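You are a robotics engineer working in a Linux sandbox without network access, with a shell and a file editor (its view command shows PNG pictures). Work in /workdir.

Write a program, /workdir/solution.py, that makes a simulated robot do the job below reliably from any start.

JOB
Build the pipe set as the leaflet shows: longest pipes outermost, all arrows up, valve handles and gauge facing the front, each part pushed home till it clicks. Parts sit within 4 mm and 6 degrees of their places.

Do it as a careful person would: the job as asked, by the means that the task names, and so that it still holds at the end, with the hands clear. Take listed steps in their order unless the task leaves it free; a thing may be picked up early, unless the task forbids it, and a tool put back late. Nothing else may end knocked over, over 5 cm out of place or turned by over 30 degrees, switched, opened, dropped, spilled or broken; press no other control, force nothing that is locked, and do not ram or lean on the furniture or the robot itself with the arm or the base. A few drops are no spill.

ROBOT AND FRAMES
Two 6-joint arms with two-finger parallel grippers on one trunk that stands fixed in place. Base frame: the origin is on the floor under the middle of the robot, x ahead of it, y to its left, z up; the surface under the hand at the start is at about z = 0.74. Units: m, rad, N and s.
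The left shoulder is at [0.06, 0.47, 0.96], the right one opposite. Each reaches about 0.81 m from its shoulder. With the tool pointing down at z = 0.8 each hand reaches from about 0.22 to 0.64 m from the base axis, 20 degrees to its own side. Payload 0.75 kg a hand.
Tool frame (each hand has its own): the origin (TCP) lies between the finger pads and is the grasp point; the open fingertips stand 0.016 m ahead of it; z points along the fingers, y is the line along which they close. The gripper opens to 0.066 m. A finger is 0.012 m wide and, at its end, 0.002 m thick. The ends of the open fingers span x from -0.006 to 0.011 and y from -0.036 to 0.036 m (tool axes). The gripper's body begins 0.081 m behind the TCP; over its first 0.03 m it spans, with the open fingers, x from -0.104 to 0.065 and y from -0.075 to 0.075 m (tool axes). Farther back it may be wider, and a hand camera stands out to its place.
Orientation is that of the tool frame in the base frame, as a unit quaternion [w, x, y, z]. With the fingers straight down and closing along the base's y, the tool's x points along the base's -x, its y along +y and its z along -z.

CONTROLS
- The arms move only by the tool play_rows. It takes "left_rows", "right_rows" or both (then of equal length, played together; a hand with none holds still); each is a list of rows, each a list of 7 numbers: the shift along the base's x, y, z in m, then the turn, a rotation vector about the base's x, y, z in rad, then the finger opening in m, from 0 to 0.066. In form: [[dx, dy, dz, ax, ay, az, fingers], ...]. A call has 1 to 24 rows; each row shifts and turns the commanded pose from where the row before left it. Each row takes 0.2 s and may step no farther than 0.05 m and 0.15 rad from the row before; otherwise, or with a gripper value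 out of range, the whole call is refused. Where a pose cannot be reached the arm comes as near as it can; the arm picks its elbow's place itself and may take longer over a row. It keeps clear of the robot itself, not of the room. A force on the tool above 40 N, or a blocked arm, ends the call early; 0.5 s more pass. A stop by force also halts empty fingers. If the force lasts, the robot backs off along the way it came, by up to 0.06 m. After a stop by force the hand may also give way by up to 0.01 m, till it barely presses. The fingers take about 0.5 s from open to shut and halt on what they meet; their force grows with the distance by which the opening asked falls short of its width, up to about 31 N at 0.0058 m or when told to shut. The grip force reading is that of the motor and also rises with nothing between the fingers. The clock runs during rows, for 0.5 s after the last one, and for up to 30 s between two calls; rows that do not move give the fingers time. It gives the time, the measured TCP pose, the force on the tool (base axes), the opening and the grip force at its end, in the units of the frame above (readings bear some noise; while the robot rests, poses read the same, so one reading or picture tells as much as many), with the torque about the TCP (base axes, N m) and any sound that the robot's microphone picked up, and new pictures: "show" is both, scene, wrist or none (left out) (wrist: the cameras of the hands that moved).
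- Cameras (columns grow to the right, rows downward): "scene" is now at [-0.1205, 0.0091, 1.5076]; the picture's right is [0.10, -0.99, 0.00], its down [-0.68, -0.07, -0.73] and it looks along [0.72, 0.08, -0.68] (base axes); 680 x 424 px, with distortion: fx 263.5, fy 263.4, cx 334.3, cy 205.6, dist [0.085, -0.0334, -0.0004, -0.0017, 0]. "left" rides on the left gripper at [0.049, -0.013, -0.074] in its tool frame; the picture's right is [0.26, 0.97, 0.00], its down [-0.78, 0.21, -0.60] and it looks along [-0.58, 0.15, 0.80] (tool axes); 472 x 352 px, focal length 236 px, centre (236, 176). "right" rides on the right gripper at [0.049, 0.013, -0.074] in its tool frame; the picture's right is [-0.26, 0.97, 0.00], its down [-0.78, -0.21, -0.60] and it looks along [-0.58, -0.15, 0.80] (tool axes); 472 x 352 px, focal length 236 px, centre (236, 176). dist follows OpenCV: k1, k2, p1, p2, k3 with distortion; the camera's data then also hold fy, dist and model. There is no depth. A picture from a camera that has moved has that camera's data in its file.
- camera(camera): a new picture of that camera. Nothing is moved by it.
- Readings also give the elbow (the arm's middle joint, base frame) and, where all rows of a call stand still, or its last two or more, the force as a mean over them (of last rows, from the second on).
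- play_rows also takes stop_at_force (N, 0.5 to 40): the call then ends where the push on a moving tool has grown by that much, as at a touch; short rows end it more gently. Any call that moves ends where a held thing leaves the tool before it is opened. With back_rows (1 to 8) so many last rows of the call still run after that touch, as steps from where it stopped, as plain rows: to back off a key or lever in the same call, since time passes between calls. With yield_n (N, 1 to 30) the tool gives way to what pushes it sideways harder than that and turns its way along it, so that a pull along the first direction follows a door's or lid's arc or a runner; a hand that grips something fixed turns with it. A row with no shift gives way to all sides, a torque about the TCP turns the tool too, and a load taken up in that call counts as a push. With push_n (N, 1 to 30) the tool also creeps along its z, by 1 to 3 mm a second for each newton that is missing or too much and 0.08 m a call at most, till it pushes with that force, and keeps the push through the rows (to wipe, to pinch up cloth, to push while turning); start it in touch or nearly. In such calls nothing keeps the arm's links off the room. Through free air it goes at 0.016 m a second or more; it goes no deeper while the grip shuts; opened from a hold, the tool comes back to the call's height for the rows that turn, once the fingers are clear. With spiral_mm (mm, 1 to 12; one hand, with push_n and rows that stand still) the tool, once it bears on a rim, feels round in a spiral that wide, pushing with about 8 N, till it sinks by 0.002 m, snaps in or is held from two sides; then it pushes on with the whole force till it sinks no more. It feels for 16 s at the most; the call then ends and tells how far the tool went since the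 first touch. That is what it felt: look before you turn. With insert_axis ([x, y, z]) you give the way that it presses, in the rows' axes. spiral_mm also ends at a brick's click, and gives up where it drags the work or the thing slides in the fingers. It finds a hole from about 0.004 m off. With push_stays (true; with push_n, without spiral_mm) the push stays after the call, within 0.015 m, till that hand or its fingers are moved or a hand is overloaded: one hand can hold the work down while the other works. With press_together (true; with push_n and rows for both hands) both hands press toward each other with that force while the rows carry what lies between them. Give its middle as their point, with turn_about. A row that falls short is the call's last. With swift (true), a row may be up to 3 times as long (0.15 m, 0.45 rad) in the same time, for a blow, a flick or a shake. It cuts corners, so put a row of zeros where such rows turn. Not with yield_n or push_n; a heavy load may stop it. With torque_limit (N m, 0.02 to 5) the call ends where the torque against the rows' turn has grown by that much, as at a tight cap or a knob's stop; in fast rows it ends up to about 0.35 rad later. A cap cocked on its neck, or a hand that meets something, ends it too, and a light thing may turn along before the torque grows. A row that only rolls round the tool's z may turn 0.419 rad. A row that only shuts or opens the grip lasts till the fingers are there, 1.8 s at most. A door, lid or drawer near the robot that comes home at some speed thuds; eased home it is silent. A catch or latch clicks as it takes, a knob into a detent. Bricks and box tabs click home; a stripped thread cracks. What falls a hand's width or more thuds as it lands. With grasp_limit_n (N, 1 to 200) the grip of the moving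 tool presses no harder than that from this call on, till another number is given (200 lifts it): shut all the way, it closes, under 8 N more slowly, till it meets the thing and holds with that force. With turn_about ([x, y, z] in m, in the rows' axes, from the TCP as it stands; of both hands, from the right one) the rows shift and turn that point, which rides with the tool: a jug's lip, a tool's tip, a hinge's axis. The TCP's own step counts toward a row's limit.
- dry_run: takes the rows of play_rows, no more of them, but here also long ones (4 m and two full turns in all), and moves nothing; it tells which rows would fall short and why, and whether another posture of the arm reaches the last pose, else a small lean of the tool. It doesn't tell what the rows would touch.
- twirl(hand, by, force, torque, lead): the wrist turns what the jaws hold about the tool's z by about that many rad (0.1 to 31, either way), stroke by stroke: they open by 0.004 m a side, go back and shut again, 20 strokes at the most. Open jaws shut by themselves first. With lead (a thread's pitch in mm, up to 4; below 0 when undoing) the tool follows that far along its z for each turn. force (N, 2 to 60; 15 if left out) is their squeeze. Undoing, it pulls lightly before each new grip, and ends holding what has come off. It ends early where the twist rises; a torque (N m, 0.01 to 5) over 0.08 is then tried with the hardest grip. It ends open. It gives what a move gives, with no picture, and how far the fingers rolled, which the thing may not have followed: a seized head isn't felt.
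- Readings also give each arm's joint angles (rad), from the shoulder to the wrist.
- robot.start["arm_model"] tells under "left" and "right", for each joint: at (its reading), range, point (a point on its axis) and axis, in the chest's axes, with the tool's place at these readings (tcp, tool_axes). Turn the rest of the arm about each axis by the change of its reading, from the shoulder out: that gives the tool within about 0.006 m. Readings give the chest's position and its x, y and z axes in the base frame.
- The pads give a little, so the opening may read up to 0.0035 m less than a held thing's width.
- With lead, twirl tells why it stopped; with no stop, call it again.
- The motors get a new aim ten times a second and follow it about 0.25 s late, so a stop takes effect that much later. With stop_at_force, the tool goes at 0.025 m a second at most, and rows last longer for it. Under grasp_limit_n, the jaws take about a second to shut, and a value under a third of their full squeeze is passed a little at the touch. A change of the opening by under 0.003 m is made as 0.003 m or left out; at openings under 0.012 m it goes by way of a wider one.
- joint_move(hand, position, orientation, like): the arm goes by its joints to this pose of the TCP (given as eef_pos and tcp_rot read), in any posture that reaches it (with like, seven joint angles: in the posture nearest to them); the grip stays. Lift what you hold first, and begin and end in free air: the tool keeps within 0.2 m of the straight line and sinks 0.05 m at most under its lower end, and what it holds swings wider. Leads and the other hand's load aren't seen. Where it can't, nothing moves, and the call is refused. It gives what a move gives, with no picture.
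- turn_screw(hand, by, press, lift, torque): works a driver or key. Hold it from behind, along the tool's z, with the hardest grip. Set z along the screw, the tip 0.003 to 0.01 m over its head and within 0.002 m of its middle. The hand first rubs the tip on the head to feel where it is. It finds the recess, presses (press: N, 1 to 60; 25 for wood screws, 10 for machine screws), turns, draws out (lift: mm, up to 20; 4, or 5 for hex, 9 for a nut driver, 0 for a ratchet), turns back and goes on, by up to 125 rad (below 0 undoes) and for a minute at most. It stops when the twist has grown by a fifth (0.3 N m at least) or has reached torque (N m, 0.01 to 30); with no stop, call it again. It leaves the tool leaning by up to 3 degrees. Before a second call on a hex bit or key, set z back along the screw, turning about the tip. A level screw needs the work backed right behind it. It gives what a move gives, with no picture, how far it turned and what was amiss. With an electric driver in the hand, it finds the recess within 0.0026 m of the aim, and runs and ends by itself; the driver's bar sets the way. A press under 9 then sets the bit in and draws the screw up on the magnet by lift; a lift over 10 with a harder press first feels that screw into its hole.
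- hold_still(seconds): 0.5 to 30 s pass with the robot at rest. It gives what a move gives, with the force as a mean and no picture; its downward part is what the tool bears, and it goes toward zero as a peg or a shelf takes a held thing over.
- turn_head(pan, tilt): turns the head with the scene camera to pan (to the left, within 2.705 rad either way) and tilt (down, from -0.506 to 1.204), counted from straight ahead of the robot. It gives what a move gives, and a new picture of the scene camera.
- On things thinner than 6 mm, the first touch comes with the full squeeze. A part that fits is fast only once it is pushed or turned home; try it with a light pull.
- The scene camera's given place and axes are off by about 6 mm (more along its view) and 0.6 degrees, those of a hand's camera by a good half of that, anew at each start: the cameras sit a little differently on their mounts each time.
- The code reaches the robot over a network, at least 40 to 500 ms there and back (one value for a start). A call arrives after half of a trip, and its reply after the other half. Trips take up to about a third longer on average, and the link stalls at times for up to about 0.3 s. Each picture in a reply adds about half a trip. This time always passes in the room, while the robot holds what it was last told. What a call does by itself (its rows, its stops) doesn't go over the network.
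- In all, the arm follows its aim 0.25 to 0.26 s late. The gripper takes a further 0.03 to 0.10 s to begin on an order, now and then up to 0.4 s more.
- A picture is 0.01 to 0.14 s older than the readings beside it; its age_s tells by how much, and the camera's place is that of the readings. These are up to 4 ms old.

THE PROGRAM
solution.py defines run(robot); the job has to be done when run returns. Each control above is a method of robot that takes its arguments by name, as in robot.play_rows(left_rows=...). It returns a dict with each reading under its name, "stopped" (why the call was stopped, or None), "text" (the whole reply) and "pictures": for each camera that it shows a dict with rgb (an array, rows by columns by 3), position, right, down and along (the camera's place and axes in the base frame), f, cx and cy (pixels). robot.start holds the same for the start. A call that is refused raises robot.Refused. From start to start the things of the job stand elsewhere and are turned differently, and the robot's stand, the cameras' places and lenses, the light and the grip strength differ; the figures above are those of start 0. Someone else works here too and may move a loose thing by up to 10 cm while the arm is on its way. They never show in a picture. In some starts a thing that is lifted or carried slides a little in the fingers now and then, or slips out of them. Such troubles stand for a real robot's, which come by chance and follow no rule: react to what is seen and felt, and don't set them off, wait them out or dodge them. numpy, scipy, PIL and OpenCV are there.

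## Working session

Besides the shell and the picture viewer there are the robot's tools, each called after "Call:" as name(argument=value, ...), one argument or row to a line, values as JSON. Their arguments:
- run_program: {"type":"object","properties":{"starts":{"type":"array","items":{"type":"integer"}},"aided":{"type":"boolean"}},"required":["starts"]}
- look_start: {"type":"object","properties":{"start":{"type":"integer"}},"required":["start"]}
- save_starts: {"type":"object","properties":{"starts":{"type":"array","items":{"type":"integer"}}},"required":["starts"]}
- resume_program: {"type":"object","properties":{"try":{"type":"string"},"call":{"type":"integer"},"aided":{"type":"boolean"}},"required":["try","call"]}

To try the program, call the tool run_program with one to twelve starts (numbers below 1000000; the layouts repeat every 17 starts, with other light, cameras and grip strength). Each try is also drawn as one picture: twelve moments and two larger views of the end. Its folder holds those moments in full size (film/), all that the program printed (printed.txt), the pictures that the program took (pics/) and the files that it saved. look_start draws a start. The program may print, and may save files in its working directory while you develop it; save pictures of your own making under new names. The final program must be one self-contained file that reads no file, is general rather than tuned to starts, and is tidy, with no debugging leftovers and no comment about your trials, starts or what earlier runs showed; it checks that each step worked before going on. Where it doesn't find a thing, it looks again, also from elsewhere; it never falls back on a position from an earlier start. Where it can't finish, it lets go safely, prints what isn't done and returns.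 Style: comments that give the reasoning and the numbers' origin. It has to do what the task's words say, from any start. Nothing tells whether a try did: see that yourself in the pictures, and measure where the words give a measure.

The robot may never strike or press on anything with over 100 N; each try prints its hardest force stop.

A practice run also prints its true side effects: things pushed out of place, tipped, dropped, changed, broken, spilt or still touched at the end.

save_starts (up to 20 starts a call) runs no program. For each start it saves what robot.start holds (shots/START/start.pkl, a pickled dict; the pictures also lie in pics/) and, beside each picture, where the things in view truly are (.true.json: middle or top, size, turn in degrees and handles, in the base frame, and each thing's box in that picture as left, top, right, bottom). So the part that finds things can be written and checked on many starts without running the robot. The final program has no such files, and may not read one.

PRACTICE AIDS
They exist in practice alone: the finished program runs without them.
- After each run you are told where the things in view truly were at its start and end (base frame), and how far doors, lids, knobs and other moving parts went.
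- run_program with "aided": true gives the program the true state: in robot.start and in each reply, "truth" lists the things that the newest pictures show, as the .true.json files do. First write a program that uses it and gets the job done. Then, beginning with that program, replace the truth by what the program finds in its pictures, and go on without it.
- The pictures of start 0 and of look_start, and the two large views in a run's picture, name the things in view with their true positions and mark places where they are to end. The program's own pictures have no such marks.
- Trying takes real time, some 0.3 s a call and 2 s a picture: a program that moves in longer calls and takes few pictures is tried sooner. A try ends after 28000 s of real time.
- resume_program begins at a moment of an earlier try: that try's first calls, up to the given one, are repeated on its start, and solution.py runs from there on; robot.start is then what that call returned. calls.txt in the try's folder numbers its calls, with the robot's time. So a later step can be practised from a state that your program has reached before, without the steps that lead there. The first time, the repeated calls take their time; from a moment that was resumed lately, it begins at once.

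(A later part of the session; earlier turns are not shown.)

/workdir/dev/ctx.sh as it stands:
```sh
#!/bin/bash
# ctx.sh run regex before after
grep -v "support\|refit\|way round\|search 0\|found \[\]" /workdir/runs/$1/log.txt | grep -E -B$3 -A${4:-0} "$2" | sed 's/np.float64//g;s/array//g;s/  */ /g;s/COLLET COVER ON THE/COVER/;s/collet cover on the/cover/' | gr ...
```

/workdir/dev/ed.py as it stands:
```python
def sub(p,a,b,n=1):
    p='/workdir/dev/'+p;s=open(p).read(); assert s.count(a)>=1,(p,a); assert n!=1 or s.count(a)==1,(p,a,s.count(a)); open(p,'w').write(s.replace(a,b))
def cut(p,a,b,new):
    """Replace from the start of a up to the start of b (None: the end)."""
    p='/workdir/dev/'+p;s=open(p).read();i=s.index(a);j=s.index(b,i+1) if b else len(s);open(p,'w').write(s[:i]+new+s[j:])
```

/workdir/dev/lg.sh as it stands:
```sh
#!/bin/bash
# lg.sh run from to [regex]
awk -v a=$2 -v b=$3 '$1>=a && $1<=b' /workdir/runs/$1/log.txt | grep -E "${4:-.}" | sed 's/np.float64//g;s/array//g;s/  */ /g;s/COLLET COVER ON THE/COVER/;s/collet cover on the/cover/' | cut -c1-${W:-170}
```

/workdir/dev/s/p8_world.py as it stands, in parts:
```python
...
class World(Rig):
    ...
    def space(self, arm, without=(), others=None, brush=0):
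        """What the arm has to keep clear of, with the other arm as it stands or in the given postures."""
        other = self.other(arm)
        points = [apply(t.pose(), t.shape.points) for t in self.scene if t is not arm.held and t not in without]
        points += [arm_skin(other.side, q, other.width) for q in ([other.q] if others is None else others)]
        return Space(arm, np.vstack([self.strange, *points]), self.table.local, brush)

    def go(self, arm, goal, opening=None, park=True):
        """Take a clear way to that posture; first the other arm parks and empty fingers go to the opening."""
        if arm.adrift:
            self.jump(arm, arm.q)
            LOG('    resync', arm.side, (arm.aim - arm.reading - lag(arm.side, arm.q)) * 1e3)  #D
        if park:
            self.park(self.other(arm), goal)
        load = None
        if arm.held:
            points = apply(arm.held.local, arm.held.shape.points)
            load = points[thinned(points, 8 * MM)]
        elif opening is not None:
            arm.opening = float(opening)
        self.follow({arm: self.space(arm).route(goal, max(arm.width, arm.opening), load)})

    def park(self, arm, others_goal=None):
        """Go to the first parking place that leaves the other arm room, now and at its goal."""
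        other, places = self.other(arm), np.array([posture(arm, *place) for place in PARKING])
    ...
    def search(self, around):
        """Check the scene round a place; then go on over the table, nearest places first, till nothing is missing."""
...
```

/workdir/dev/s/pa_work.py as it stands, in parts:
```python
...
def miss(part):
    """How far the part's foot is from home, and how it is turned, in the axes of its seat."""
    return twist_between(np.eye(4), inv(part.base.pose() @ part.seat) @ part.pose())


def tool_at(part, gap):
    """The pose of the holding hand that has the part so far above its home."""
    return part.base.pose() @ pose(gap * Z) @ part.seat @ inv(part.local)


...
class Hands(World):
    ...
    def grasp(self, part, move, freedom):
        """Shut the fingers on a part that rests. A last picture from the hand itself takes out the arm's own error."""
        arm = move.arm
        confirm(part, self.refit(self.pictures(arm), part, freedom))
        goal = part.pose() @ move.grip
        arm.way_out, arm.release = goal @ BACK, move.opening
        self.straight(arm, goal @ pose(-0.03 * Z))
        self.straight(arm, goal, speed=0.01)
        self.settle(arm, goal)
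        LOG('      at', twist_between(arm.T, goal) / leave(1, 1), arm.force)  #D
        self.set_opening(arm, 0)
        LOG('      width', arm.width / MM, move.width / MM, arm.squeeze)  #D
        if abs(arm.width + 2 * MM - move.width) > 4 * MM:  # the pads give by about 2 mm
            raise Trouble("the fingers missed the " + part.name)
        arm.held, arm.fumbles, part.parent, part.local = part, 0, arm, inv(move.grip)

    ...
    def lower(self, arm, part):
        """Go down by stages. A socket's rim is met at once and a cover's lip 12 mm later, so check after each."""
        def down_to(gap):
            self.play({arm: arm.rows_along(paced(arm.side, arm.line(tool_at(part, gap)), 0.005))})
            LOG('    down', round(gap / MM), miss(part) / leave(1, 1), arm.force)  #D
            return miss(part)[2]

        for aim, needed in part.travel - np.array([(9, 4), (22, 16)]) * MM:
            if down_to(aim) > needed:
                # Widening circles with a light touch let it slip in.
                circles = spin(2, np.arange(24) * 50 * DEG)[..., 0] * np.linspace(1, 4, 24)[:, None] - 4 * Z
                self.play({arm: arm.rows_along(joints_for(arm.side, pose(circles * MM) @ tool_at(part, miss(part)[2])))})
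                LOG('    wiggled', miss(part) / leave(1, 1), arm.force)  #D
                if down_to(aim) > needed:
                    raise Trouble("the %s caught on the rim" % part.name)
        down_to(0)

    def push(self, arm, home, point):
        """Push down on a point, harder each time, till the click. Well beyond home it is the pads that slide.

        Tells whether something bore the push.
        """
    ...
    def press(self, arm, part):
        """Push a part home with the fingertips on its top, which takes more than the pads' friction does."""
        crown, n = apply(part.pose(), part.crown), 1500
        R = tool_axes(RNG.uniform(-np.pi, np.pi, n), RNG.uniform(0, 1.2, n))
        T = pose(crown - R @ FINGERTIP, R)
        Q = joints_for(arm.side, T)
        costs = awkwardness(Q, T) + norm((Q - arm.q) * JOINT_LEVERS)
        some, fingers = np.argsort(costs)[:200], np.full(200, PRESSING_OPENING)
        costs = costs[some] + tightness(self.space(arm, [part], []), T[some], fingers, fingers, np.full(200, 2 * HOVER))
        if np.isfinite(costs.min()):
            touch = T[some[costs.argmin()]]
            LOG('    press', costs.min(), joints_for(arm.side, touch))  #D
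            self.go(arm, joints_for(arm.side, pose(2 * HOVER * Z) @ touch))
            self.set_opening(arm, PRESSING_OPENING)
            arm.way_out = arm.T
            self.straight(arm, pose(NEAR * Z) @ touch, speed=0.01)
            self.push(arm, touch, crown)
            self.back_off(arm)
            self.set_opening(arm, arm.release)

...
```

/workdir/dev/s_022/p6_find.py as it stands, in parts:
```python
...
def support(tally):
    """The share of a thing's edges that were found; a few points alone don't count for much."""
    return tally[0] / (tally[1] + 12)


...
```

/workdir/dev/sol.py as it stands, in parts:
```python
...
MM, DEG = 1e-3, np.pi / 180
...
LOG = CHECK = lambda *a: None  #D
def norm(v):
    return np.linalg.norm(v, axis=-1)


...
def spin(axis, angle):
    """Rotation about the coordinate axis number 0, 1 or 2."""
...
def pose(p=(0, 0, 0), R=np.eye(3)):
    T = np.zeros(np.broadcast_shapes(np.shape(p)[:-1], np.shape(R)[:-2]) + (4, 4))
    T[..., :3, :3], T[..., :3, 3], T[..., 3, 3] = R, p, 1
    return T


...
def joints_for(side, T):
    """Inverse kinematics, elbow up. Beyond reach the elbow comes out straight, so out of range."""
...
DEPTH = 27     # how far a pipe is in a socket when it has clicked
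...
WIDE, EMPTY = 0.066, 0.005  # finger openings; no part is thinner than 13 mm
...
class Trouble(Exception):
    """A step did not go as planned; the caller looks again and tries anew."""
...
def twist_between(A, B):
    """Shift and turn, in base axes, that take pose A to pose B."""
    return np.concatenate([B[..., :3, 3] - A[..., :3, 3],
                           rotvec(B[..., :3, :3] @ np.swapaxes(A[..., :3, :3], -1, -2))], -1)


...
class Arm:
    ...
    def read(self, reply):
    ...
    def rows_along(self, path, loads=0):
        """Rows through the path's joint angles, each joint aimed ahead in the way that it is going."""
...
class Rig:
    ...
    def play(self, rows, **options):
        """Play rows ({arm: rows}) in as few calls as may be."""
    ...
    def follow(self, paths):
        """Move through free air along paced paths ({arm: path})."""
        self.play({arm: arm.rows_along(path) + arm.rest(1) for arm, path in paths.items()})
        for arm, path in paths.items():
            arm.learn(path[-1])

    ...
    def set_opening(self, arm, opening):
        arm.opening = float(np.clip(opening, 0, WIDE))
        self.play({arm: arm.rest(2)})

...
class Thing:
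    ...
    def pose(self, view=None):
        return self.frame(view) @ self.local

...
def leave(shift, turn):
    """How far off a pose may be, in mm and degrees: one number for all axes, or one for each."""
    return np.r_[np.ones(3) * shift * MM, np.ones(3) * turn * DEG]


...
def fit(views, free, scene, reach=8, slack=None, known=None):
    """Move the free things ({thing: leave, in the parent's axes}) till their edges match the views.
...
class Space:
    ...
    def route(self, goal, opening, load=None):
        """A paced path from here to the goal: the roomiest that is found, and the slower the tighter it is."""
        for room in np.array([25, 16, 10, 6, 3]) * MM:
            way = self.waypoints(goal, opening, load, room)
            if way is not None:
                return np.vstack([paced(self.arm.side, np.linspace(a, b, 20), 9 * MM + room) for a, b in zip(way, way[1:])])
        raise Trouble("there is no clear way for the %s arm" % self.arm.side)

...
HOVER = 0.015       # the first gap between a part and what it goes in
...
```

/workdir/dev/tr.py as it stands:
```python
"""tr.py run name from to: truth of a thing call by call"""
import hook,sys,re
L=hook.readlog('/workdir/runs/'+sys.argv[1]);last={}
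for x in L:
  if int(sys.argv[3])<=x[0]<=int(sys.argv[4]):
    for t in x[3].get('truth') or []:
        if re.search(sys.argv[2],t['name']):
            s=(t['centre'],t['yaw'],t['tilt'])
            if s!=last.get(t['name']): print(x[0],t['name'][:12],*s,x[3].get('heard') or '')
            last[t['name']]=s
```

View /workdir/v/a.png

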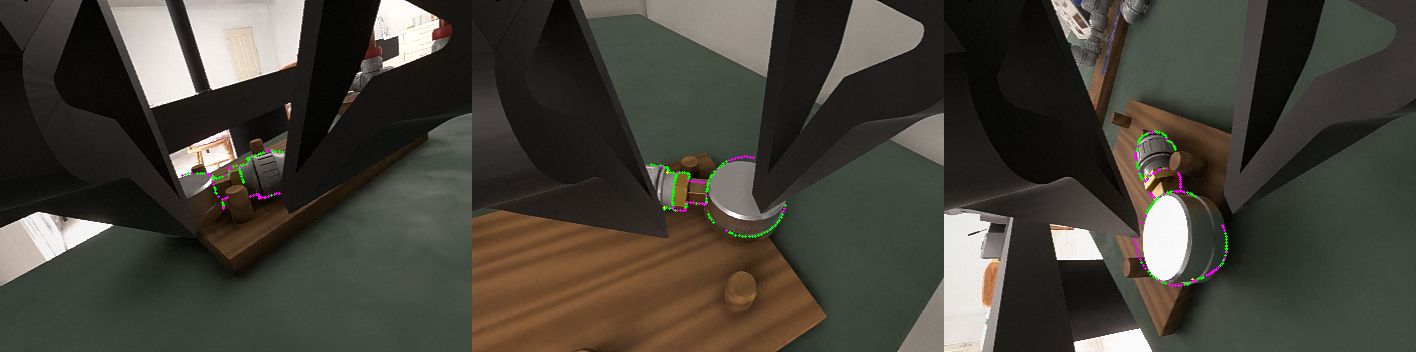

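```bash
cd /workdir/dev; grep -n "^def best_twin" -A32 s/p6_find.py; grep -n "^def support" -A5 s/p6_find.py
```

```text
189:def best_twin(views, thing, scene, reach=6):
190-    """Fit the thing as it is, as each of its twins and upright, and keep the best."""
191-    starts, tried = [thing.local @ twin for twin in (np.eye(4), *thing.shape.twins)], []
192-    ups = [np.sign(T[2, 2]) * (abs(T[2, 2]) > 0.55) for T in starts]  # what is not lying stands straight
193-    for T, up in [*zip(starts, ups)] + [(starts[0], 1)] * (1 not in ups):
194-        thing.local = moved(T, np.r_[0, 0, 0, turn_between(T[:3, 2], up * Z)], apply(T, thing.middle))
195-        freedom = leave([8, 8, 0], [0, 0, 3]) if thing.flat else leave(4, [1, 1, 10] if up else 8)
196-        tried.append((support(fit(views, {thing: freedom}, scene, reach)[thing]) + 0.1 * up, thing.local))
197-    thing.local = max(tried, key=lambda t: t[0])[1]
198-
199-
200-def support(tally):
201-    """The share of a thing's edges that were found; a few points alone don't count for much."""
202-    return tally[0] / (tally[1] + 12)
203-
204-
205-def find(views, table, scene, missing):
206-    """Look for the missing things, best guess first; each that is found explains its pixels."""
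207-    evidence, found, refuted = Evidence(views, table, scene), [], {t: [np.zeros(3)] for t in missing}
208-    # First the wooden things, then the parts by their key colours, then by any colour, as the key may be hidden.
209-    for flat, colours in ((True, ()),) * 2 + ((False, ()),) * 2 + ((False, (WHITE, COPPER, RED, BLUE, YELLOW, GREY)),) * 2:
210-        sought = {t: (colours or (t.key,), 0.09 if flat else 0.017) for t in missing if t.flat == flat and t not in found}
211-        spots = {kind: [(s, evidence.best_views(s)) for s in evidence.spots(*kind)] for kind in set(sought.values())}
212-        guesses = [guess for t, kind in sought.items() for guess in evidence.guesses(
213-            t, kind[0], [spot for spot in spots[kind] if (norm(refuted[t] - spot[0]) < 0.03).sum() < 3])]
214-        while guesses:
215-            gains = [evidence.rate(t.shape, T[None], pictures, 400)[0] / t.shape.area for t, T, pictures in guesses]
216-            best = np.argmax([g * t.shape.area for g, (t, _, _) in zip(gains, guesses)])
217-            thing, T, pictures = guesses.pop(best)
218-            if gains[best] < 0.06:
219-                continue
220-            thing.attach(table, T)
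221-            known = [*scene, *found, thing]
200:def support(tally):
201-    """The share of a thing's edges that were found; a few points alone don't count for much."""
202-    return tally[0] / (tally[1] + 12)
203-
204-
205-def find(views, table, scene, missing):
```

```bash
cd /workdir/dev; W=130 ./ctx.sh 024_start67 'gauge (caught|is not)' 9 0 | grep -v "heard\|resync"
```

```text
 482 1248s miss [ 1.9 -3.6 40.1 0.1 -0.5 0.2]
 484 1253s miss [-0.6 -0.2 31.1 0.1 -0.3 -0.3]
 485 1256s down 18 [-1.9 -0. 23.2 0.1 0.7 0.3] [ 1.9 -1.3 1.5]
 486 1261s wiggled [-1. -0.2 19.6 -0. 0.1 -0.3] [13.8 -5.5 -3.6]
 487 1263s down 18 [-1.2 -0.3 19.6 -0.1 0.1 -0. ] [11.6 -5.1 -4. ]
 488 1264s down 5 [-3. -1.4 18.6 -0.6 1.4 0.1] [-1.6 1.3 10.6]
 489 1270s wiggled [-1.8 -0.7 17.8 -0.1 0.5 -0.2] [11.8 -6.5 -1.8]
 490 1272s down 5 [-3. -1.5 16.4 -0.4 1.4 -0. ] [0.2 1.2 9. ]
 490 1272s TROUBLE the gauge caught on the rim
--
 502 1306s miss [ 4.7 0.3 41.8 1.1 -9.9 0.4]
 504 1312s miss [-0.4 -0.4 32.2 0.4 -0.3 1.1]
 505 1314s down 18 [-0.9 0.7 25.9 -0.1 0.9 0.1] [-13.1 4.1 5.5]
 506 1319s wiggled [ 0.3 0.7 21.8 0.1 0.2 -0.4] [10.9 -5.3 -5.6]
 507 1321s down 18 [ 0. 0.8 18.5 -0.1 0.3 -0.1] [-4.1 1.3 0.9]
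 508 1322s down 5 [-0.9 0.3 12.5 0.2 0.8 -0.1] [-10.9 4.3 6.2]
 509 1328s wiggled [-0.5 -0.2 11.4 -0.1 0.7 -0.2] [12.4 -5.4 -3.8]
 510 1330s down 5 [-0.7 -0.3 11.3 -0.3 0.9 -0.2] [-0.2 0.9 5.3]
 510 1330s TROUBLE the gauge caught on the rim
 518 1349s GAUGE set_down left 0.93 pitch 0 at [-1.4 -0.1 19.4] q [-0.8 0.7 1.6 -0. 0.9 1.5]
 523 1365s set down [ 1.3 -1.1 6.2 -0.2 0. 0.2] [-3.1 2. 1.5]
 530 1379s TROUBLE the gauge is not where it was
```

```bash
cd /workdir/dev; W=150 ./lg.sh 024_start67 455 560 'GAUGE|set down|inspect|width|found|watch| at |check|refit' | cut -c1-125; python3 tr.py 024_start67 'gauge' 455 545 | tail -22
```

```text
 457 1182s inspect 2 [1.3 0.1 0.1] [-0.2 0.1 2. ]
 457 1182s GAUGE pick right 5.77 pitch 45 at [ 0. -1. 84.] q [ 0.4 0.8 1.3 -0.8 1.3 2.1]
 459 1189s refit [ 0. -0.1 0.5] [ 0.1 0.3 -1.2] [ 65. 61. 58. 59. 61. 60. 57. 46. -11. -28. -35. -24. 26. -20. -32. -37. -14.
 462 1195s at [-0.6 -0.5 -0.2 -0. 0.1 -0.1] [3. 2.1 3. ]
 463 1196s width 23.5 25.0 30.9
 465 1199s refit [-0.4 0.6 0.4] [ 0.7 0.3 -0.3] [ 70. 2. 65. 40. -19. 65. 38. 68. 16. -15. -10. -1. 58. 39. -17. -9. 3.] [135
 465 1199s GAUGE take_over left 5.55 pitch 80 at [ 0. 0. 20.] q [-0.7 0.7 1.9 -1.8 1.3 2.3]
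 468 1211s refit [ 0.1 0.2 -0.4] [ 0.1 -0.2 0.3] [ 83. 18. 78. 44. 8. 79. 48. 70. 1. -11. -7. 7. 68. 5. 5. -7. 5.] [158. 214.
 471 1221s refit [-1.5 -0.6 -4.7] [-2. 0.2 -0.4] [118. -29. -32. -32. -31. 92. 95. 94. 32. -19. -31. 20. 92. 23. 21. 9. 19.] 
 473 1226s at [ 1.1 -0.1 0.2 0.3 0.1 0.1] [-5.1 5. 3.8]
 474 1228s width 28.1 29.4 31.2
 478 1233s refit [-0. 0.8 -0. ] [-0.5 0.4 -1.2] [ 78. -17. -14. 52. 35. 62. 63. 49. 11. -6. 18. 18. 63. 27. 3. 5. 1.] [187. 3
 478 1233s GAUGE seat left 0.39 pitch 60 at [-0.2 0.4 20. ] q [-0.3 0.7 1.4 -1.3 1. 1.9]
 480 1242s watch 0.97
 482 1248s refit [ 0.1 0.1 -0.2] [-0.7 -0.8 -0.7] [ 66. -16. -6. 48. 54. 22. 56. 46. 32. -6. 11. 16. 54. 11. 4. -21. 8.] [163
 482 1248s refit [-0. -0. 0.] [ 0. -0. 0.] [129. -2. 95. 112. 122. 109. 102. 99. 92. 0. -13. 27. 115. 57. 14. 18. 28.] [295. 
 498 1290s found []
 498 1290s GAUGE seat left 0.75 pitch 61 at [-0.5 0.3 20. ] q [-0.3 0.7 1.4 -1.3 1. 1.9]
 500 1300s watch 0.9
 502 1306s refit [-1.4 0.6 2.8] [ 0.2 9.3 -1.6] [ 57. -16. 9. 48. 41. 26. -6. 28. -2. -25. -16. -6. 36. -11. -10. -19. -7.] [
 502 1306s refit [-0.1 0. -0. ] [-0. 0. 0.] [101. -31. 18. 14. 102. 93. 92. 95. 49. -1. -3. -2. 87. 30. 2. -5. 26.] [263. 451
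 518 1349s found []
 518 1349s GAUGE set_down left 0.93 pitch 0 at [-1.4 -0.1 19.4] q [-0.8 0.7 1.6 -0. 0.9 1.5]
 521 1361s refit [-0.1 -0.8 -0.6] [ 5. -1.9 4.2] [ 56. -18. 18. 54. 1. 25. 43. 38. 35. -8. 9. 23. 27. 3. 6. 9. 15.] [144. 252
 523 1365s set down [ 1.3 -1.1 6.2 -0.2 0. 0.2] [-3.1 2. 1.5]
 538 1403s found [('gauge', ([377.3, 108.6, 752.1]))]
 543 1417s inspect 2 [0.1 0.3 0.5] [-0.2 1.7 -0. ]
 543 1417s GAUGE pick left 3.71 pitch -1 at [ 0. 7. 20.] q [-0.8 0.7 1.6 0. 0.9 0.7]
 545 1423s refit [0. 0.2 0. ] [-0. -0.4 0.2] [119. 115. 123. 118. 113. 113. 113. 92. 70. 57. 63. 48. 94. 69. 70. 62. 57.] [23
 549 1431s at [0.1 0.4 0.1 0. 0.1 0.2] [-1. 0.1 -4.7]
 550 1432s width 28.7 29.4 30.9
 552 1435s refit [0.5 0.2 0.4] [ 0.2 -0.2 0.1] [102. 6. 97. 6. 24. 87. 28. 88. 78. 21. 33. 20. 87. 57. 19. 24. 18.] [220. 339
 552 1435s GAUGE seat left 1.42 pitch 90 at [-0.3 7.5 20.5] q [-0.9 0.8 1.6 2. 1.2 -2.5]
 554 1446s watch 0.9
 556 1451s refit [-0.1 0.1 0.4] [-0.1 0. 0.2] [105. -5. 95. 90. 26. 93. 28. 93. 80. 10. 13. 10. 81. 73. 8. 1. 9.] [224. 341.]
 556 1451s refit [ 0. -0. -0.] [-0.2 -0. 0. ] [105. -18. 102. 97. 11. 97. 21. 93. 85. 5. 11. 7. 88. 78. 6. 4. 9.] [250. 414.]
492 push-on gaug [0.356, 0.36, 1.063] 155.0 51 
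493 push-on gaug [0.356, 0.36, 1.061] 155.0 54 
496 push-on gaug [0.356, 0.36, 1.06] 155.0 54 
497 push-on gaug [0.355, 0.36, 1.06] 155.0 55 
500 push-on gaug [0.552, 0.137, 0.971] 95.0 10 
501 push-on gaug [0.553, 0.137, 0.971] 95.0 10 
503 push-on gaug [0.553, 0.141, 0.962] 95.0 2 
505 push-on gaug [0.551, 0.141, 0.956] 94.0 3 
506 push-on gaug [0.551, 0.14, 0.952] 94.0 3 
507 push-on gaug [0.551, 0.14, 0.948] 94.0 3 
508 push-on gaug [0.552, 0.14, 0.943] 94.0 3 
509 push-on gaug [0.552, 0.141, 0.941] 94.0 3 
511 push-on gaug [0.553, 0.139, 0.968] 95.0 10 
512 push-on gaug [0.355, 0.36, 1.062] 153.0 55 
513 push-on gaug [0.355, 0.36, 1.061] 153.0 55 
516 push-on gaug [0.354, 0.36, 1.06] 153.0 55 
517 push-on gaug [0.354, 0.36, 1.06] 153.0 56 
520 push-on gaug [0.357, 0.113, 0.812] 45.0 72 
522 push-on gaug [0.36, 0.111, 0.788] 65.0 73 
523 push-on gaug [0.359, 0.114, 0.772] 63.0 74 
524 push-on gaug [0.359, 0.114, 0.771] 63.0 73 
525 push-on gaug [0.38, 0.107, 0.755] 0.0 90 
```

```bash
cd /workdir/dev; for s in 81 66 67 68; do echo == $s; grep -v "support\|refit\|way round\|search 0\|found \[\]\|measure\|heard\|resync" ../runs/024_start$s/log.txt | sed 's/np.float64//g;s/array//g;s/  */ /g;s/COLLET COVER ON THE/COVER/' | awk '/ seat /{buf=$0;next} / (miss|down|wiggled|watch) /{buf=buf"\n"$0} /caught/{print buf;print}' | cut -c1-125 | sed -E 's/^ ?([0-9]+) [0-9]+s/\1/'; done
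```

```text
== 81
144 RED TAPED COPPER PIPE seat left 3.44 pitch 48 at [ 0.4 -2.4 40.5] q [-1. 1.1 0.7 0.2 0.5 -0.3]
146 watch 0.9
148 miss [ 1.6 -1.4 43.1 3.3 1.3 -0.1]
150 miss [-0.9 0.4 26.7 -0.2 0. 0.1]
151 down 18 [-1.4 3.4 28.2 1.1 0. 0.4] [ 2.4 -4.4 -3. ]
152 wiggled [-0.6 -1.1 25.6 0.3 -0. -0.3] [ 15.2 -22.7 -5.1]
153 down 18 [-1.1 3.4 27.1 0.8 0.3 0.1] [-9.9 18.6 4.9]
153 TROUBLE the red taped copper pipe caught on the rim
307 COVER RED TAPED COPPER PIPE seat left 2.57 pitch 45 at [ 0.1 -5. 13.1] q [-1. 1.1 0.6 0.1 0.6 -0.1]
309 watch 0.8
311 miss [-2. 4. 85.1 -0.3 -0.8 -0.1]
313 miss [ 0.2 0.6 73.5 0.1 -0.1 -0.1]
314 down 62 [ 0.6 1.3 65.3 0.3 -0.1 -0.1] [ 2.1 -1.8 3.6]
315 down 50 [ 0. 3.9 63. 1.7 0.1 0. ] [ 7.2 -9.2 9.3]
316 wiggled [ 0.6 -0.6 60. 0.4 -0.3 -0.3] [ 14.1 -23.1 -2.4]
317 down 50 [-0.1 4.1 62.8 1.6 -0. -0. ] [-9.3 18. 5.3]
317 TROUBLE the collet cover on the red taped copper pipe caught on the rim
== 66
136 LONG PLASTIC PIPE seat left 2.1 pitch 48 at [-1.3 -2.4 72.4] q [-1.1 1. 0.8 0.5 0.6 -0.6]
138 watch 0.87
140 miss [-3.5 0.9 37.7 2.7 -0.9 0.4]
142 miss [-1.3 -0.7 27.9 -0.1 0.5 -0.1]
144 miss [ 1.1 1.5 32.7 0.2 -0.3 0.1]
146 miss [ 1.4 0.5 33.2 0.3 -0.4 -0.3]
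148 miss [-0. 0.9 31.5 0.2 -0.1 0.1]
149 down 18 [ 2.2 2.1 26.5 0.5 -0.5 -0.1] [ 3.8 -6.2 8. ]
150 wiggled [-1.9 0.7 23.2 -0.1 -0.3 0.2] [ 12.3 -23. -2.5]
151 down 18 [ 0.7 2.3 25. 0.3 -0.4 0.2] [-8.1 18.6 3.7]
151 TROUBLE the long plastic pipe caught on the rim
245 COVER BLUE TAPED COPPER PIPE seat right 0.7 pitch 46 at [-1.1 -6.5 14.1] q [ 1.1 0.8 1.4 -1. 0.9 1.8]
247 watch 0.7
249 miss [-1.3 -3.4 71.3 0.4 -0.3 0.4]
251 miss [ 0.8 0.3 64. -0.2 0.1 0. ]
252 down 50 [-0. 1.3 53.2 0.1 0. 0.2] [-0.1 0.1 4.4]
253 down 38 [-1.3 3.3 51.3 1.3 0. 0.3] [-4.9 -6.8 12.2]
254 wiggled [-2.4 2.1 49.8 0.1 -0.2 -0.1] [ -7.6 -12.6 5.3]
255 down 38 [-2.4 2. 48.8 1.1 -0.5 0.3] [-1. 1.7 12.5]
255 TROUBLE the collet cover on the blue taped copper pipe caught on the rim
== 67
188 COVER RED TAPED COPPER PIPE seat right 1.32 pitch 45 at [-0.1 -4.8 12. ] q [ 0.8 0.9 1.1 -0.8 0.6 1.1]
190 watch 0.7
192 miss [ 1.4 2.8 82.3 1.3 0.2 0. ]
194 miss [-0.6 0.5 74. -0.1 0.5 -0.1]
195 down 62 [ 0.1 -0.4 65.1 -0.3 0.4 -0.1] [-0.2 0. 5. ]
196 down 50 [ 1. -2.4 60.7 -1.1 0.1 -0. ] [-0.6 -0.3 8.7]
197 wiggled [ 1.1 -3.1 58.6 -0.4 0.1 -0.4] [-13.4 -15.3 3.3]
198 down 50 [ 0.9 -2.9 58. -1.1 -0.1 0.2] [11.7 12.6 0.6]
198 TROUBLE the collet cover on the red taped copper pipe caught on the rim
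478 GAUGE seat left 0.39 pitch 60 at [-0.2 0.4 20. ] q [-0.3 0.7 1.4 -1.3 1. 1.9]
480 watch 0.97
482 miss [ 1.9 -3.6 40.1 0.1 -0.5 0.2]
484 miss [-0.6 -0.2 31.1 0.1 -0.3 -0.3]
485 down 18 [-1.9 -0. 23.2 0.1 0.7 0.3] [ 1.9 -1.3 1.5]
486 wiggled [-1. -0.2 19.6 -0. 0.1 -0.3] [13.8 -5.5 -3.6]
487 down 18 [-1.2 -0.3 19.6 -0.1 0.1 -0. ] [11.6 -5.1 -4. ]
488 down 5 [-3. -1.4 18.6 -0.6 1.4 0.1] [-1.6 1.3 10.6]
489 wiggled [-1.8 -0.7 17.8 -0.1 0.5 -0.2] [11.8 -6.5 -1.8]
490 down 5 [-3. -1.5 16.4 -0.4 1.4 -0. ] [0.2 1.2 9. ]
490 TROUBLE the gauge caught on the rim
498 GAUGE seat left 0.75 pitch 61 at [-0.5 0.3 20. ] q [-0.3 0.7 1.4 -1.3 1. 1.9]
500 watch 0.9
502 miss [ 4.7 0.3 41.8 1.1 -9.9 0.4]
504 miss [-0.4 -0.4 32.2 0.4 -0.3 1.1]
505 down 18 [-0.9 0.7 25.9 -0.1 0.9 0.1] [-13.1 4.1 5.5]
506 wiggled [ 0.3 0.7 21.8 0.1 0.2 -0.4] [10.9 -5.3 -5.6]
507 down 18 [ 0. 0.8 18.5 -0.1 0.3 -0.1] [-4.1 1.3 0.9]
508 down 5 [-0.9 0.3 12.5 0.2 0.8 -0.1] [-10.9 4.3 6.2]
509 wiggled [-0.5 -0.2 11.4 -0.1 0.7 -0.2] [12.4 -5.4 -3.8]
510 down 5 [-0.7 -0.3 11.3 -0.3 0.9 -0.2] [-0.2 0.9 5.3]
510 TROUBLE the gauge caught on the rim
== 68
207 COVER BLUE TAPED COPPER PIPE seat left 1.09 pitch 29 at [-3. -2.9 15.8] q [-0.8 1. 0.9 -0.1 0.8 0.3]
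209 watch 0.87
211 miss [ 0.4 -0.1 74.6 -0. -0.2 0.2]
213 miss [ 1.4 -1.5 63.5 -0.6 -0.3 -0.3]
215 miss [ 0.2 -0.7 59.8 0.1 -0.1 -0.4]
216 down 50 [ 0.3 -0.2 53.1 0.2 -0.3 -0.2] [ 1.1 -0.6 3.7]
217 down 38 [ 1.7 1.9 48.7 0.7 -0.8 0. ] [ 0.5 0. 10. ]
218 wiggled [-0.6 -1.1 45.9 0. -0.4 -0.2] [ 15.1 -17. -2.5]
219 down 38 [ 0.3 0.4 44.2 0.1 -0.5 -0.1] [-8.4 10. 5. ]
219 TROUBLE the collet cover on the blue taped copper pipe caught on the rim
228 COVER BLUE TAPED COPPER PIPE seat left 1.05 pitch 28 at [-2.7 -2.7 15.9] q [-0.8 1. 0.9 -0.1 0.8 0.3]
230 watch 0.9
232 miss [-0.2 -3.1 72.8 -7.8 9.9 -0.2]
234 miss [ 1. -0.5 61.5 0.9 -0.4 -0.3]
236 miss [-1.8 -0.4 60.1 -1.6 1.1 0. ]
238 miss [ 2.1 0.4 63.5 1.2 -1.2 -0.1]
240 miss [-3.4 -1.8 59.9 -1.6 1.1 0.1]
241 down 50 [ 1.5 0.9 52.7 0. -0.1 0.3] [-0.2 0.6 3.5]
242 down 38 [ 3.2 3.2 50.4 0.9 -0.9 0. ] [-1. -0.5 8.9]
243 wiggled [ 0.7 0.5 48. -0.1 -0.4 -0.2] [ 12.7 -15.4 -3.7]
244 down 38 [ 1. 1.1 44.9 0.5 -0.5 0.1] [-0.9 1.7 6.7]
244 TROUBLE the collet cover on the blue taped copper pipe caught on the rim
```

```bash
cd /workdir/dev; cat > /tmp/e1.py <<'E'
from ed import sub, cut
cut('s/pa_work.py','''        for aim, needed in part.travel''','''        down_to(0)''','''        circles = spin(2, np.arange(24) * 50 * DEG)[..., 0] * np.linspace(1, 4, 24)[:, None] - 4 * Z
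        for aim, needed in part.travel - np.array([(9, 4), (22, 15 if part.travel > DEPTH * MM else 10)]) * MM:
            wiggles = 0
            while down_to(aim) > needed:
                if wiggles == 2:
                    raise Trouble("the %s caught on the rim" % part.name)
                # Widening circles with a light touch let it slip in.
                self.play({arm: arm.rows_along(joints_for(arm.side, pose(circles * MM) @ tool_at(part, miss(part)[2])))})
                LOG('    wiggled', miss(part) / leave(1, 1), arm.force)  #D
                wiggles += 1
''')
sub('s/pa_work.py','''        goal = part.pose() @ move.grip
        arm.way_out, arm.release''','''        goal = part.pose() @ move.grip
        if norm(twist_between(move.place @ move.grip, goal)[3:]) > 20 * DEG:  # then there may be no room for the hand
            raise Trouble("the %s lies another way than planned" % part.name)
        arm.way_out, arm.release''')
sub('s/p8_world.py','''        """Take a clear way to that posture; first the other arm parks and empty fingers go to the opening."""''',
'''        """Take a clear way to that posture, after the other arm has parked.

        Empty fingers go to the opening at once or, with none given, open wide at the end, out of the camera's way.
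        """''')
sub('s/p8_world.py','''        self.follow({arm: self.space(arm).route(goal, max(arm.width, arm.opening), load)})
''','''        self.follow({arm: self.space(arm).route(goal, max(arm.width, arm.opening), load)})
        if not arm.held and opening is None and arm.opening < WIDE:
            self.set_opening(arm, WIDE)
''')
sub('s/pa_work.py','''            self.go(arm, joints_for(arm.side, pose(2 * HOVER * Z) @ touch))''','''            self.go(arm, joints_for(arm.side, pose(2 * HOVER * Z) @ touch), arm.opening)''')
sub('s/p6_find.py','''        tried.append((support(fit(views, {thing: freedom}, scene, reach)[thing]) + 0.1 * up, thing.local))''',
'''        # Where the pictures tell little, it should stay as it is, and sooner stand on its foot than on its head.
        tried.append((support(fit(views, {thing: freedom}, scene, reach)[thing]) + 0.04 * (not tried) + 0.1 * up, thing.local))''')
E
PYTHONPATH=. python3 /tmp/e1.py; python3 build.py; grep -n "self.go(" s/*.py | cut -c1-170; python3 - <<'E'
import re,glob,numpy as np
# size of refit turns just before grasps
out=[]
for f in glob.glob('/workdir/runs/02[34]_start*/log.txt'):
    ls=open(f).read().split('\n');last=None;act=''
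    for l in ls:
        if re.search(r' (pick|take_over) ',l): act=l[11:60]
        m=re.search(r'refit \[(.*?)\] \[(.*?)\]',l)
        if m: last=(np.linalg.norm(np.array(m[2].split(),float)),f[-15:-8],l[:5],act)
        if re.search(r's +at \[',l) and last and last[0]>9: out.append(last)
for o in sorted(out)[::-1]: print('%.0f'%o[0],*o[1:])
E
```

```text
2505 lines
s/p8_world.py:87:            self.go(arm, q, park=False)
s/p8_world.py:131:                self.go(arm, q)
s/pa_work.py:109:        self.go(arm, joints_for(arm.side, move.place @ move.grip @ BACK), move.opening)
s/pa_work.py:117:        self.go(giver, joints_for(giver.side, move.place @ inv(part.local)))
s/pa_work.py:119:        self.go(arm, joints_for(arm.side, part.pose() @ move.grip @ BACK), move.opening, park=False)
s/pa_work.py:133:        self.go(arm, joints_for(arm.side, pose(LIFT * Z) @ move.place @ move.grip))
s/pa_work.py:160:        self.go(other, q, park=False)
s/pa_work.py:236:            self.go(arm, joints_for(arm.side, pose(2 * HOVER * Z) @ touch), arm.opening)
s/pa_work.py:246:        self.go(arm, joints_for(arm.side, tool_at(part, part.travel + HOVER)))
s/pa_work.py:424:        self.go(arm, joints_for(arm.side, move.place @ move.grip @ BACK), move.opening)
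57 start69  384  BLUE SERVICE VALVE  take_over left 4.18 pitch 68 
20 start63  298  RED SERVICE VALVE  take_over left 5.43 pitch 42 a
11 start62  473  GAUGE  take_over right 5.54 pitch 63 at [ 0.  0. 
```

```bash
cd /workdir/dev; W=210 ./lg.sh 024_start69 362 396 'BLUE|inspect|refit| at |width|support blue|way' ; python3 tr.py 024_start69 'blue service' 360 386 | tail -8
```

```text
 362 915s refit [ 0.2 0.3 -0.7] [ 0.1 -0.2 0.1] [ 63. -14. 60. 18. -12. 61. 26. 60. -11. -7. -4. 3. 50. -10. -10. 8. 19.] [133. 199.]
 372 938s support blue service valve [256. 345.] 0.74
 372 938s way round blue service valve 0.0 
 372 938s inspect 2 [ 3.7 2.4 -1.9] [ 22.3 -54.5 -11.4]
 372 938s BLUE SERVICE VALVE pick right 6.11 pitch 26 at [-3.4 5.9 14.2] q [-0.2 0.4 2.4 0.2 0.9 -2.3]
 374 943s refit [-0.4 -0.2 0.4] [ 0. -0. 0.1] [62. 53. 57. 57. 58. 26. 59. 47. 35. 32. 26. 16. 49. 42. 41. 38. 37.] [125. 179.]
 374 943s support blue service valve [125. 179.] 0.69
 376 946s at [-0.5 0.2 0.5 -0.1 -0.1 0.2] [ 2. -1.6 2.9]
 377 948s width 27.8 29.4 32.9
 379 950s refit [-0.5 0.4 -0.4] [ 0.1 -0.5 -0.4] [ 59. -18. 19. 30. 24. 58. 55. 45. 35. 36. 22. 21. 42. 39. 37. 35. 36.] [125. 187.]
 379 950s BLUE SERVICE VALVE take_over left 4.18 pitch 68 at [ 0. 0. 62.] q [-0.6 0.3 1.7 -1.4 1. 2.1]
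 382 960s refit [-0.4 0. 0.6] [-0. -0.4 -0.2] [ 58. -12. 55. 17. 10. 55. 27. 46. 33. 27. 26. 22. 44. 39. 37. 39. 38.] [126. 196.]
 384 966s refit [-6.2 -2.1 -0.6] [-5. 35.2 44.9] [ 33. -46. 26. -37. 30. 29. -29. 19. 10. 6. 6. 9. 19. 14. 19. 53. 60.] [151. 202.]
 384 966s support blue service valve [151. 202.] 0.74
 386 972s at [ 0.1 -0.7 0.4 0. -0.1 0.2] [-4.7 8. 1.2]
 387 973s width 28.1 29.4 33.0
 391 978s refit [-0.8 0.3 1.3] [1.1 1.3 1.2] [118. 12. 113. 110. 96. 108. 71. 106. 69. 23. 25. 26. 105. 47. 25. 21. 22.] [229. 318.]
 391 978s BLUE SERVICE VALVE seat left 0.31 pitch 31 at [ 0.4 -1.9 62.7] q [-1.1 0.7 1.1 0.5 1.2 -1.3]
 396 998s refit [ 0.3 0. -0.5] [ 0.1 -0. 0.1] [118. -15. 110. 92. 110. 108. 105. 105. 56. 17. 20. 25. 106. 38. 25. 21. 21.] [229. 318.]
 396 998s refit [-0. -0. -0.] [-0. -0. -0.] [145. -12. 139. 105. 141. 130. 123. 132. 79. 31. 33. 30. 135. 48. 41. 19. 19.] [292. 421.]
 396 998s support blue service valve [292. 421.] 0.69
 396 998s way round blue service valve 7002.12 
360 blue service [0.215, -0.456, 0.759] -145.0 79 
377 blue service [0.215, -0.456, 0.759] -144.0 78 
378 blue service [0.214, -0.455, 0.793] -144.0 78 
380 blue service [0.346, -0.197, 0.947] -148.0 61 
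381 blue service [0.384, 0.031, 0.995] -145.0 39 
383 blue service [0.384, 0.032, 0.995] -145.0 39 
385 blue service [0.384, 0.032, 0.996] -145.0 39 
```

```bash
cd /workdir/dev; wc -l s/*.py; cat build.py; grep -n "twist_between\|def grasp\|def take_over\|def refit" s/*.py
```

```text
   167 s/p1_maths.py
   291 s/p2_shapes.py
   232 s/p3_arms.py
   180 s/p4_views.py
   174 s/p5_fit.py
   236 s/p6_find.py
   152 s/p7_space.py
   182 s/p8_world.py
   253 s/p9_grips.py
   532 s/pa_work.py
    85 s/pb_job.py
  2484 total
"""build.py: dev/sol.py (with #D lines). 'try': that as solution.py. 'final': solution.py without #D lines."""
import glob,sys
parts=sorted(glob.glob('/workdir/dev/s/p*.py'))
src='\n\n'.join(open(p).read().rstrip('\n')+'\n' for p in parts)
open('/workdir/dev/sol.py','w').write(src)
if 'final' in sys.argv: open('/workdir/solution.py','w').write('\n'.join(l for l in src.split('\n') if not l.endswith('#D')))
if 'try' in sys.argv:
    resume=[a for a in sys.argv[2:]]
    open('/workdir/solution.py','w').write("import os;os.environ['OMP_NUM_THREADS']=os.environ['OPENBLAS_NUM_THREADS']='1'\n"+src+f"\nimport sys;sys.path.insert(0,'/workdir/dev')\nimport hook\nrun=hook.wrap(globals(),{resume!r})\n")
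print(len(src.split('\n')),'lines')
s/p3_arms.py:25:def twist_between(A, B):
s/p3_arms.py:61:        b = np.r_[twist_between(tool_pose(self.side, q), T), np.zeros(6)] * weight
s/p3_arms.py:102:            steps = twist_between(T[:-1], T[1:])
s/p3_arms.py:129:            A, step = T[-1], twist_between(T[-1], B)
s/p3_arms.py:141:    steps = twist_between(T[:-1], T[1:])
s/pa_work.py:23:    return twist_between(np.eye(4), inv(part.base.pose() @ part.seat) @ part.pose())
s/pa_work.py:40:    def refit(self, views, part, freedom):
s/pa_work.py:56:        LOG('    refit', (apply(part.local, part.middle) - apply(before, part.middle)) / MM, twist_between(before, part.local)[3:] / DEG, np.round([t[0] for t in tried]), tallies[part].round())  #D
s/pa_work.py:72:            LOG('    inspect', len(views), (part.centre() - apply(T, part.middle)) / MM, twist_between(T, part.pose())[3:] / DEG)  #D
s/pa_work.py:74:    def grasp(self, part, move, freedom):
s/pa_work.py:79:        if norm(twist_between(move.place @ move.grip, goal)[3:]) > 20 * DEG:  # then there may be no room for the hand
s/pa_work.py:85:        LOG('      at', twist_between(arm.T, goal) / leave(1, 1), arm.force)  #D
s/pa_work.py:115:    def take_over(self, part, move):
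s/pa_work.py:139:        LOG('    set down', twist_between(arm.T, goal) / leave(1, 1), arm.force)  #D
s/pa_work.py:169:        LOG('    measure', *[(np.r_[apply(t.local, t.middle) - apply(b, t.middle), twist_between(b, t.local)[3:]] / leave(1, 1), round(support(tallies[t]), 2)) for t, b in before.items()])  #D
s/pa_work.py:221:            LOG('    push', force, twist_between(home, arm.T) / leave(1, 1), arm.force)  #D
s/pa_work.py:428:            LOG('    slid', twist_between(arm.T, goal @ move.grip) / leave(1, 1), arm.force)  #D
```

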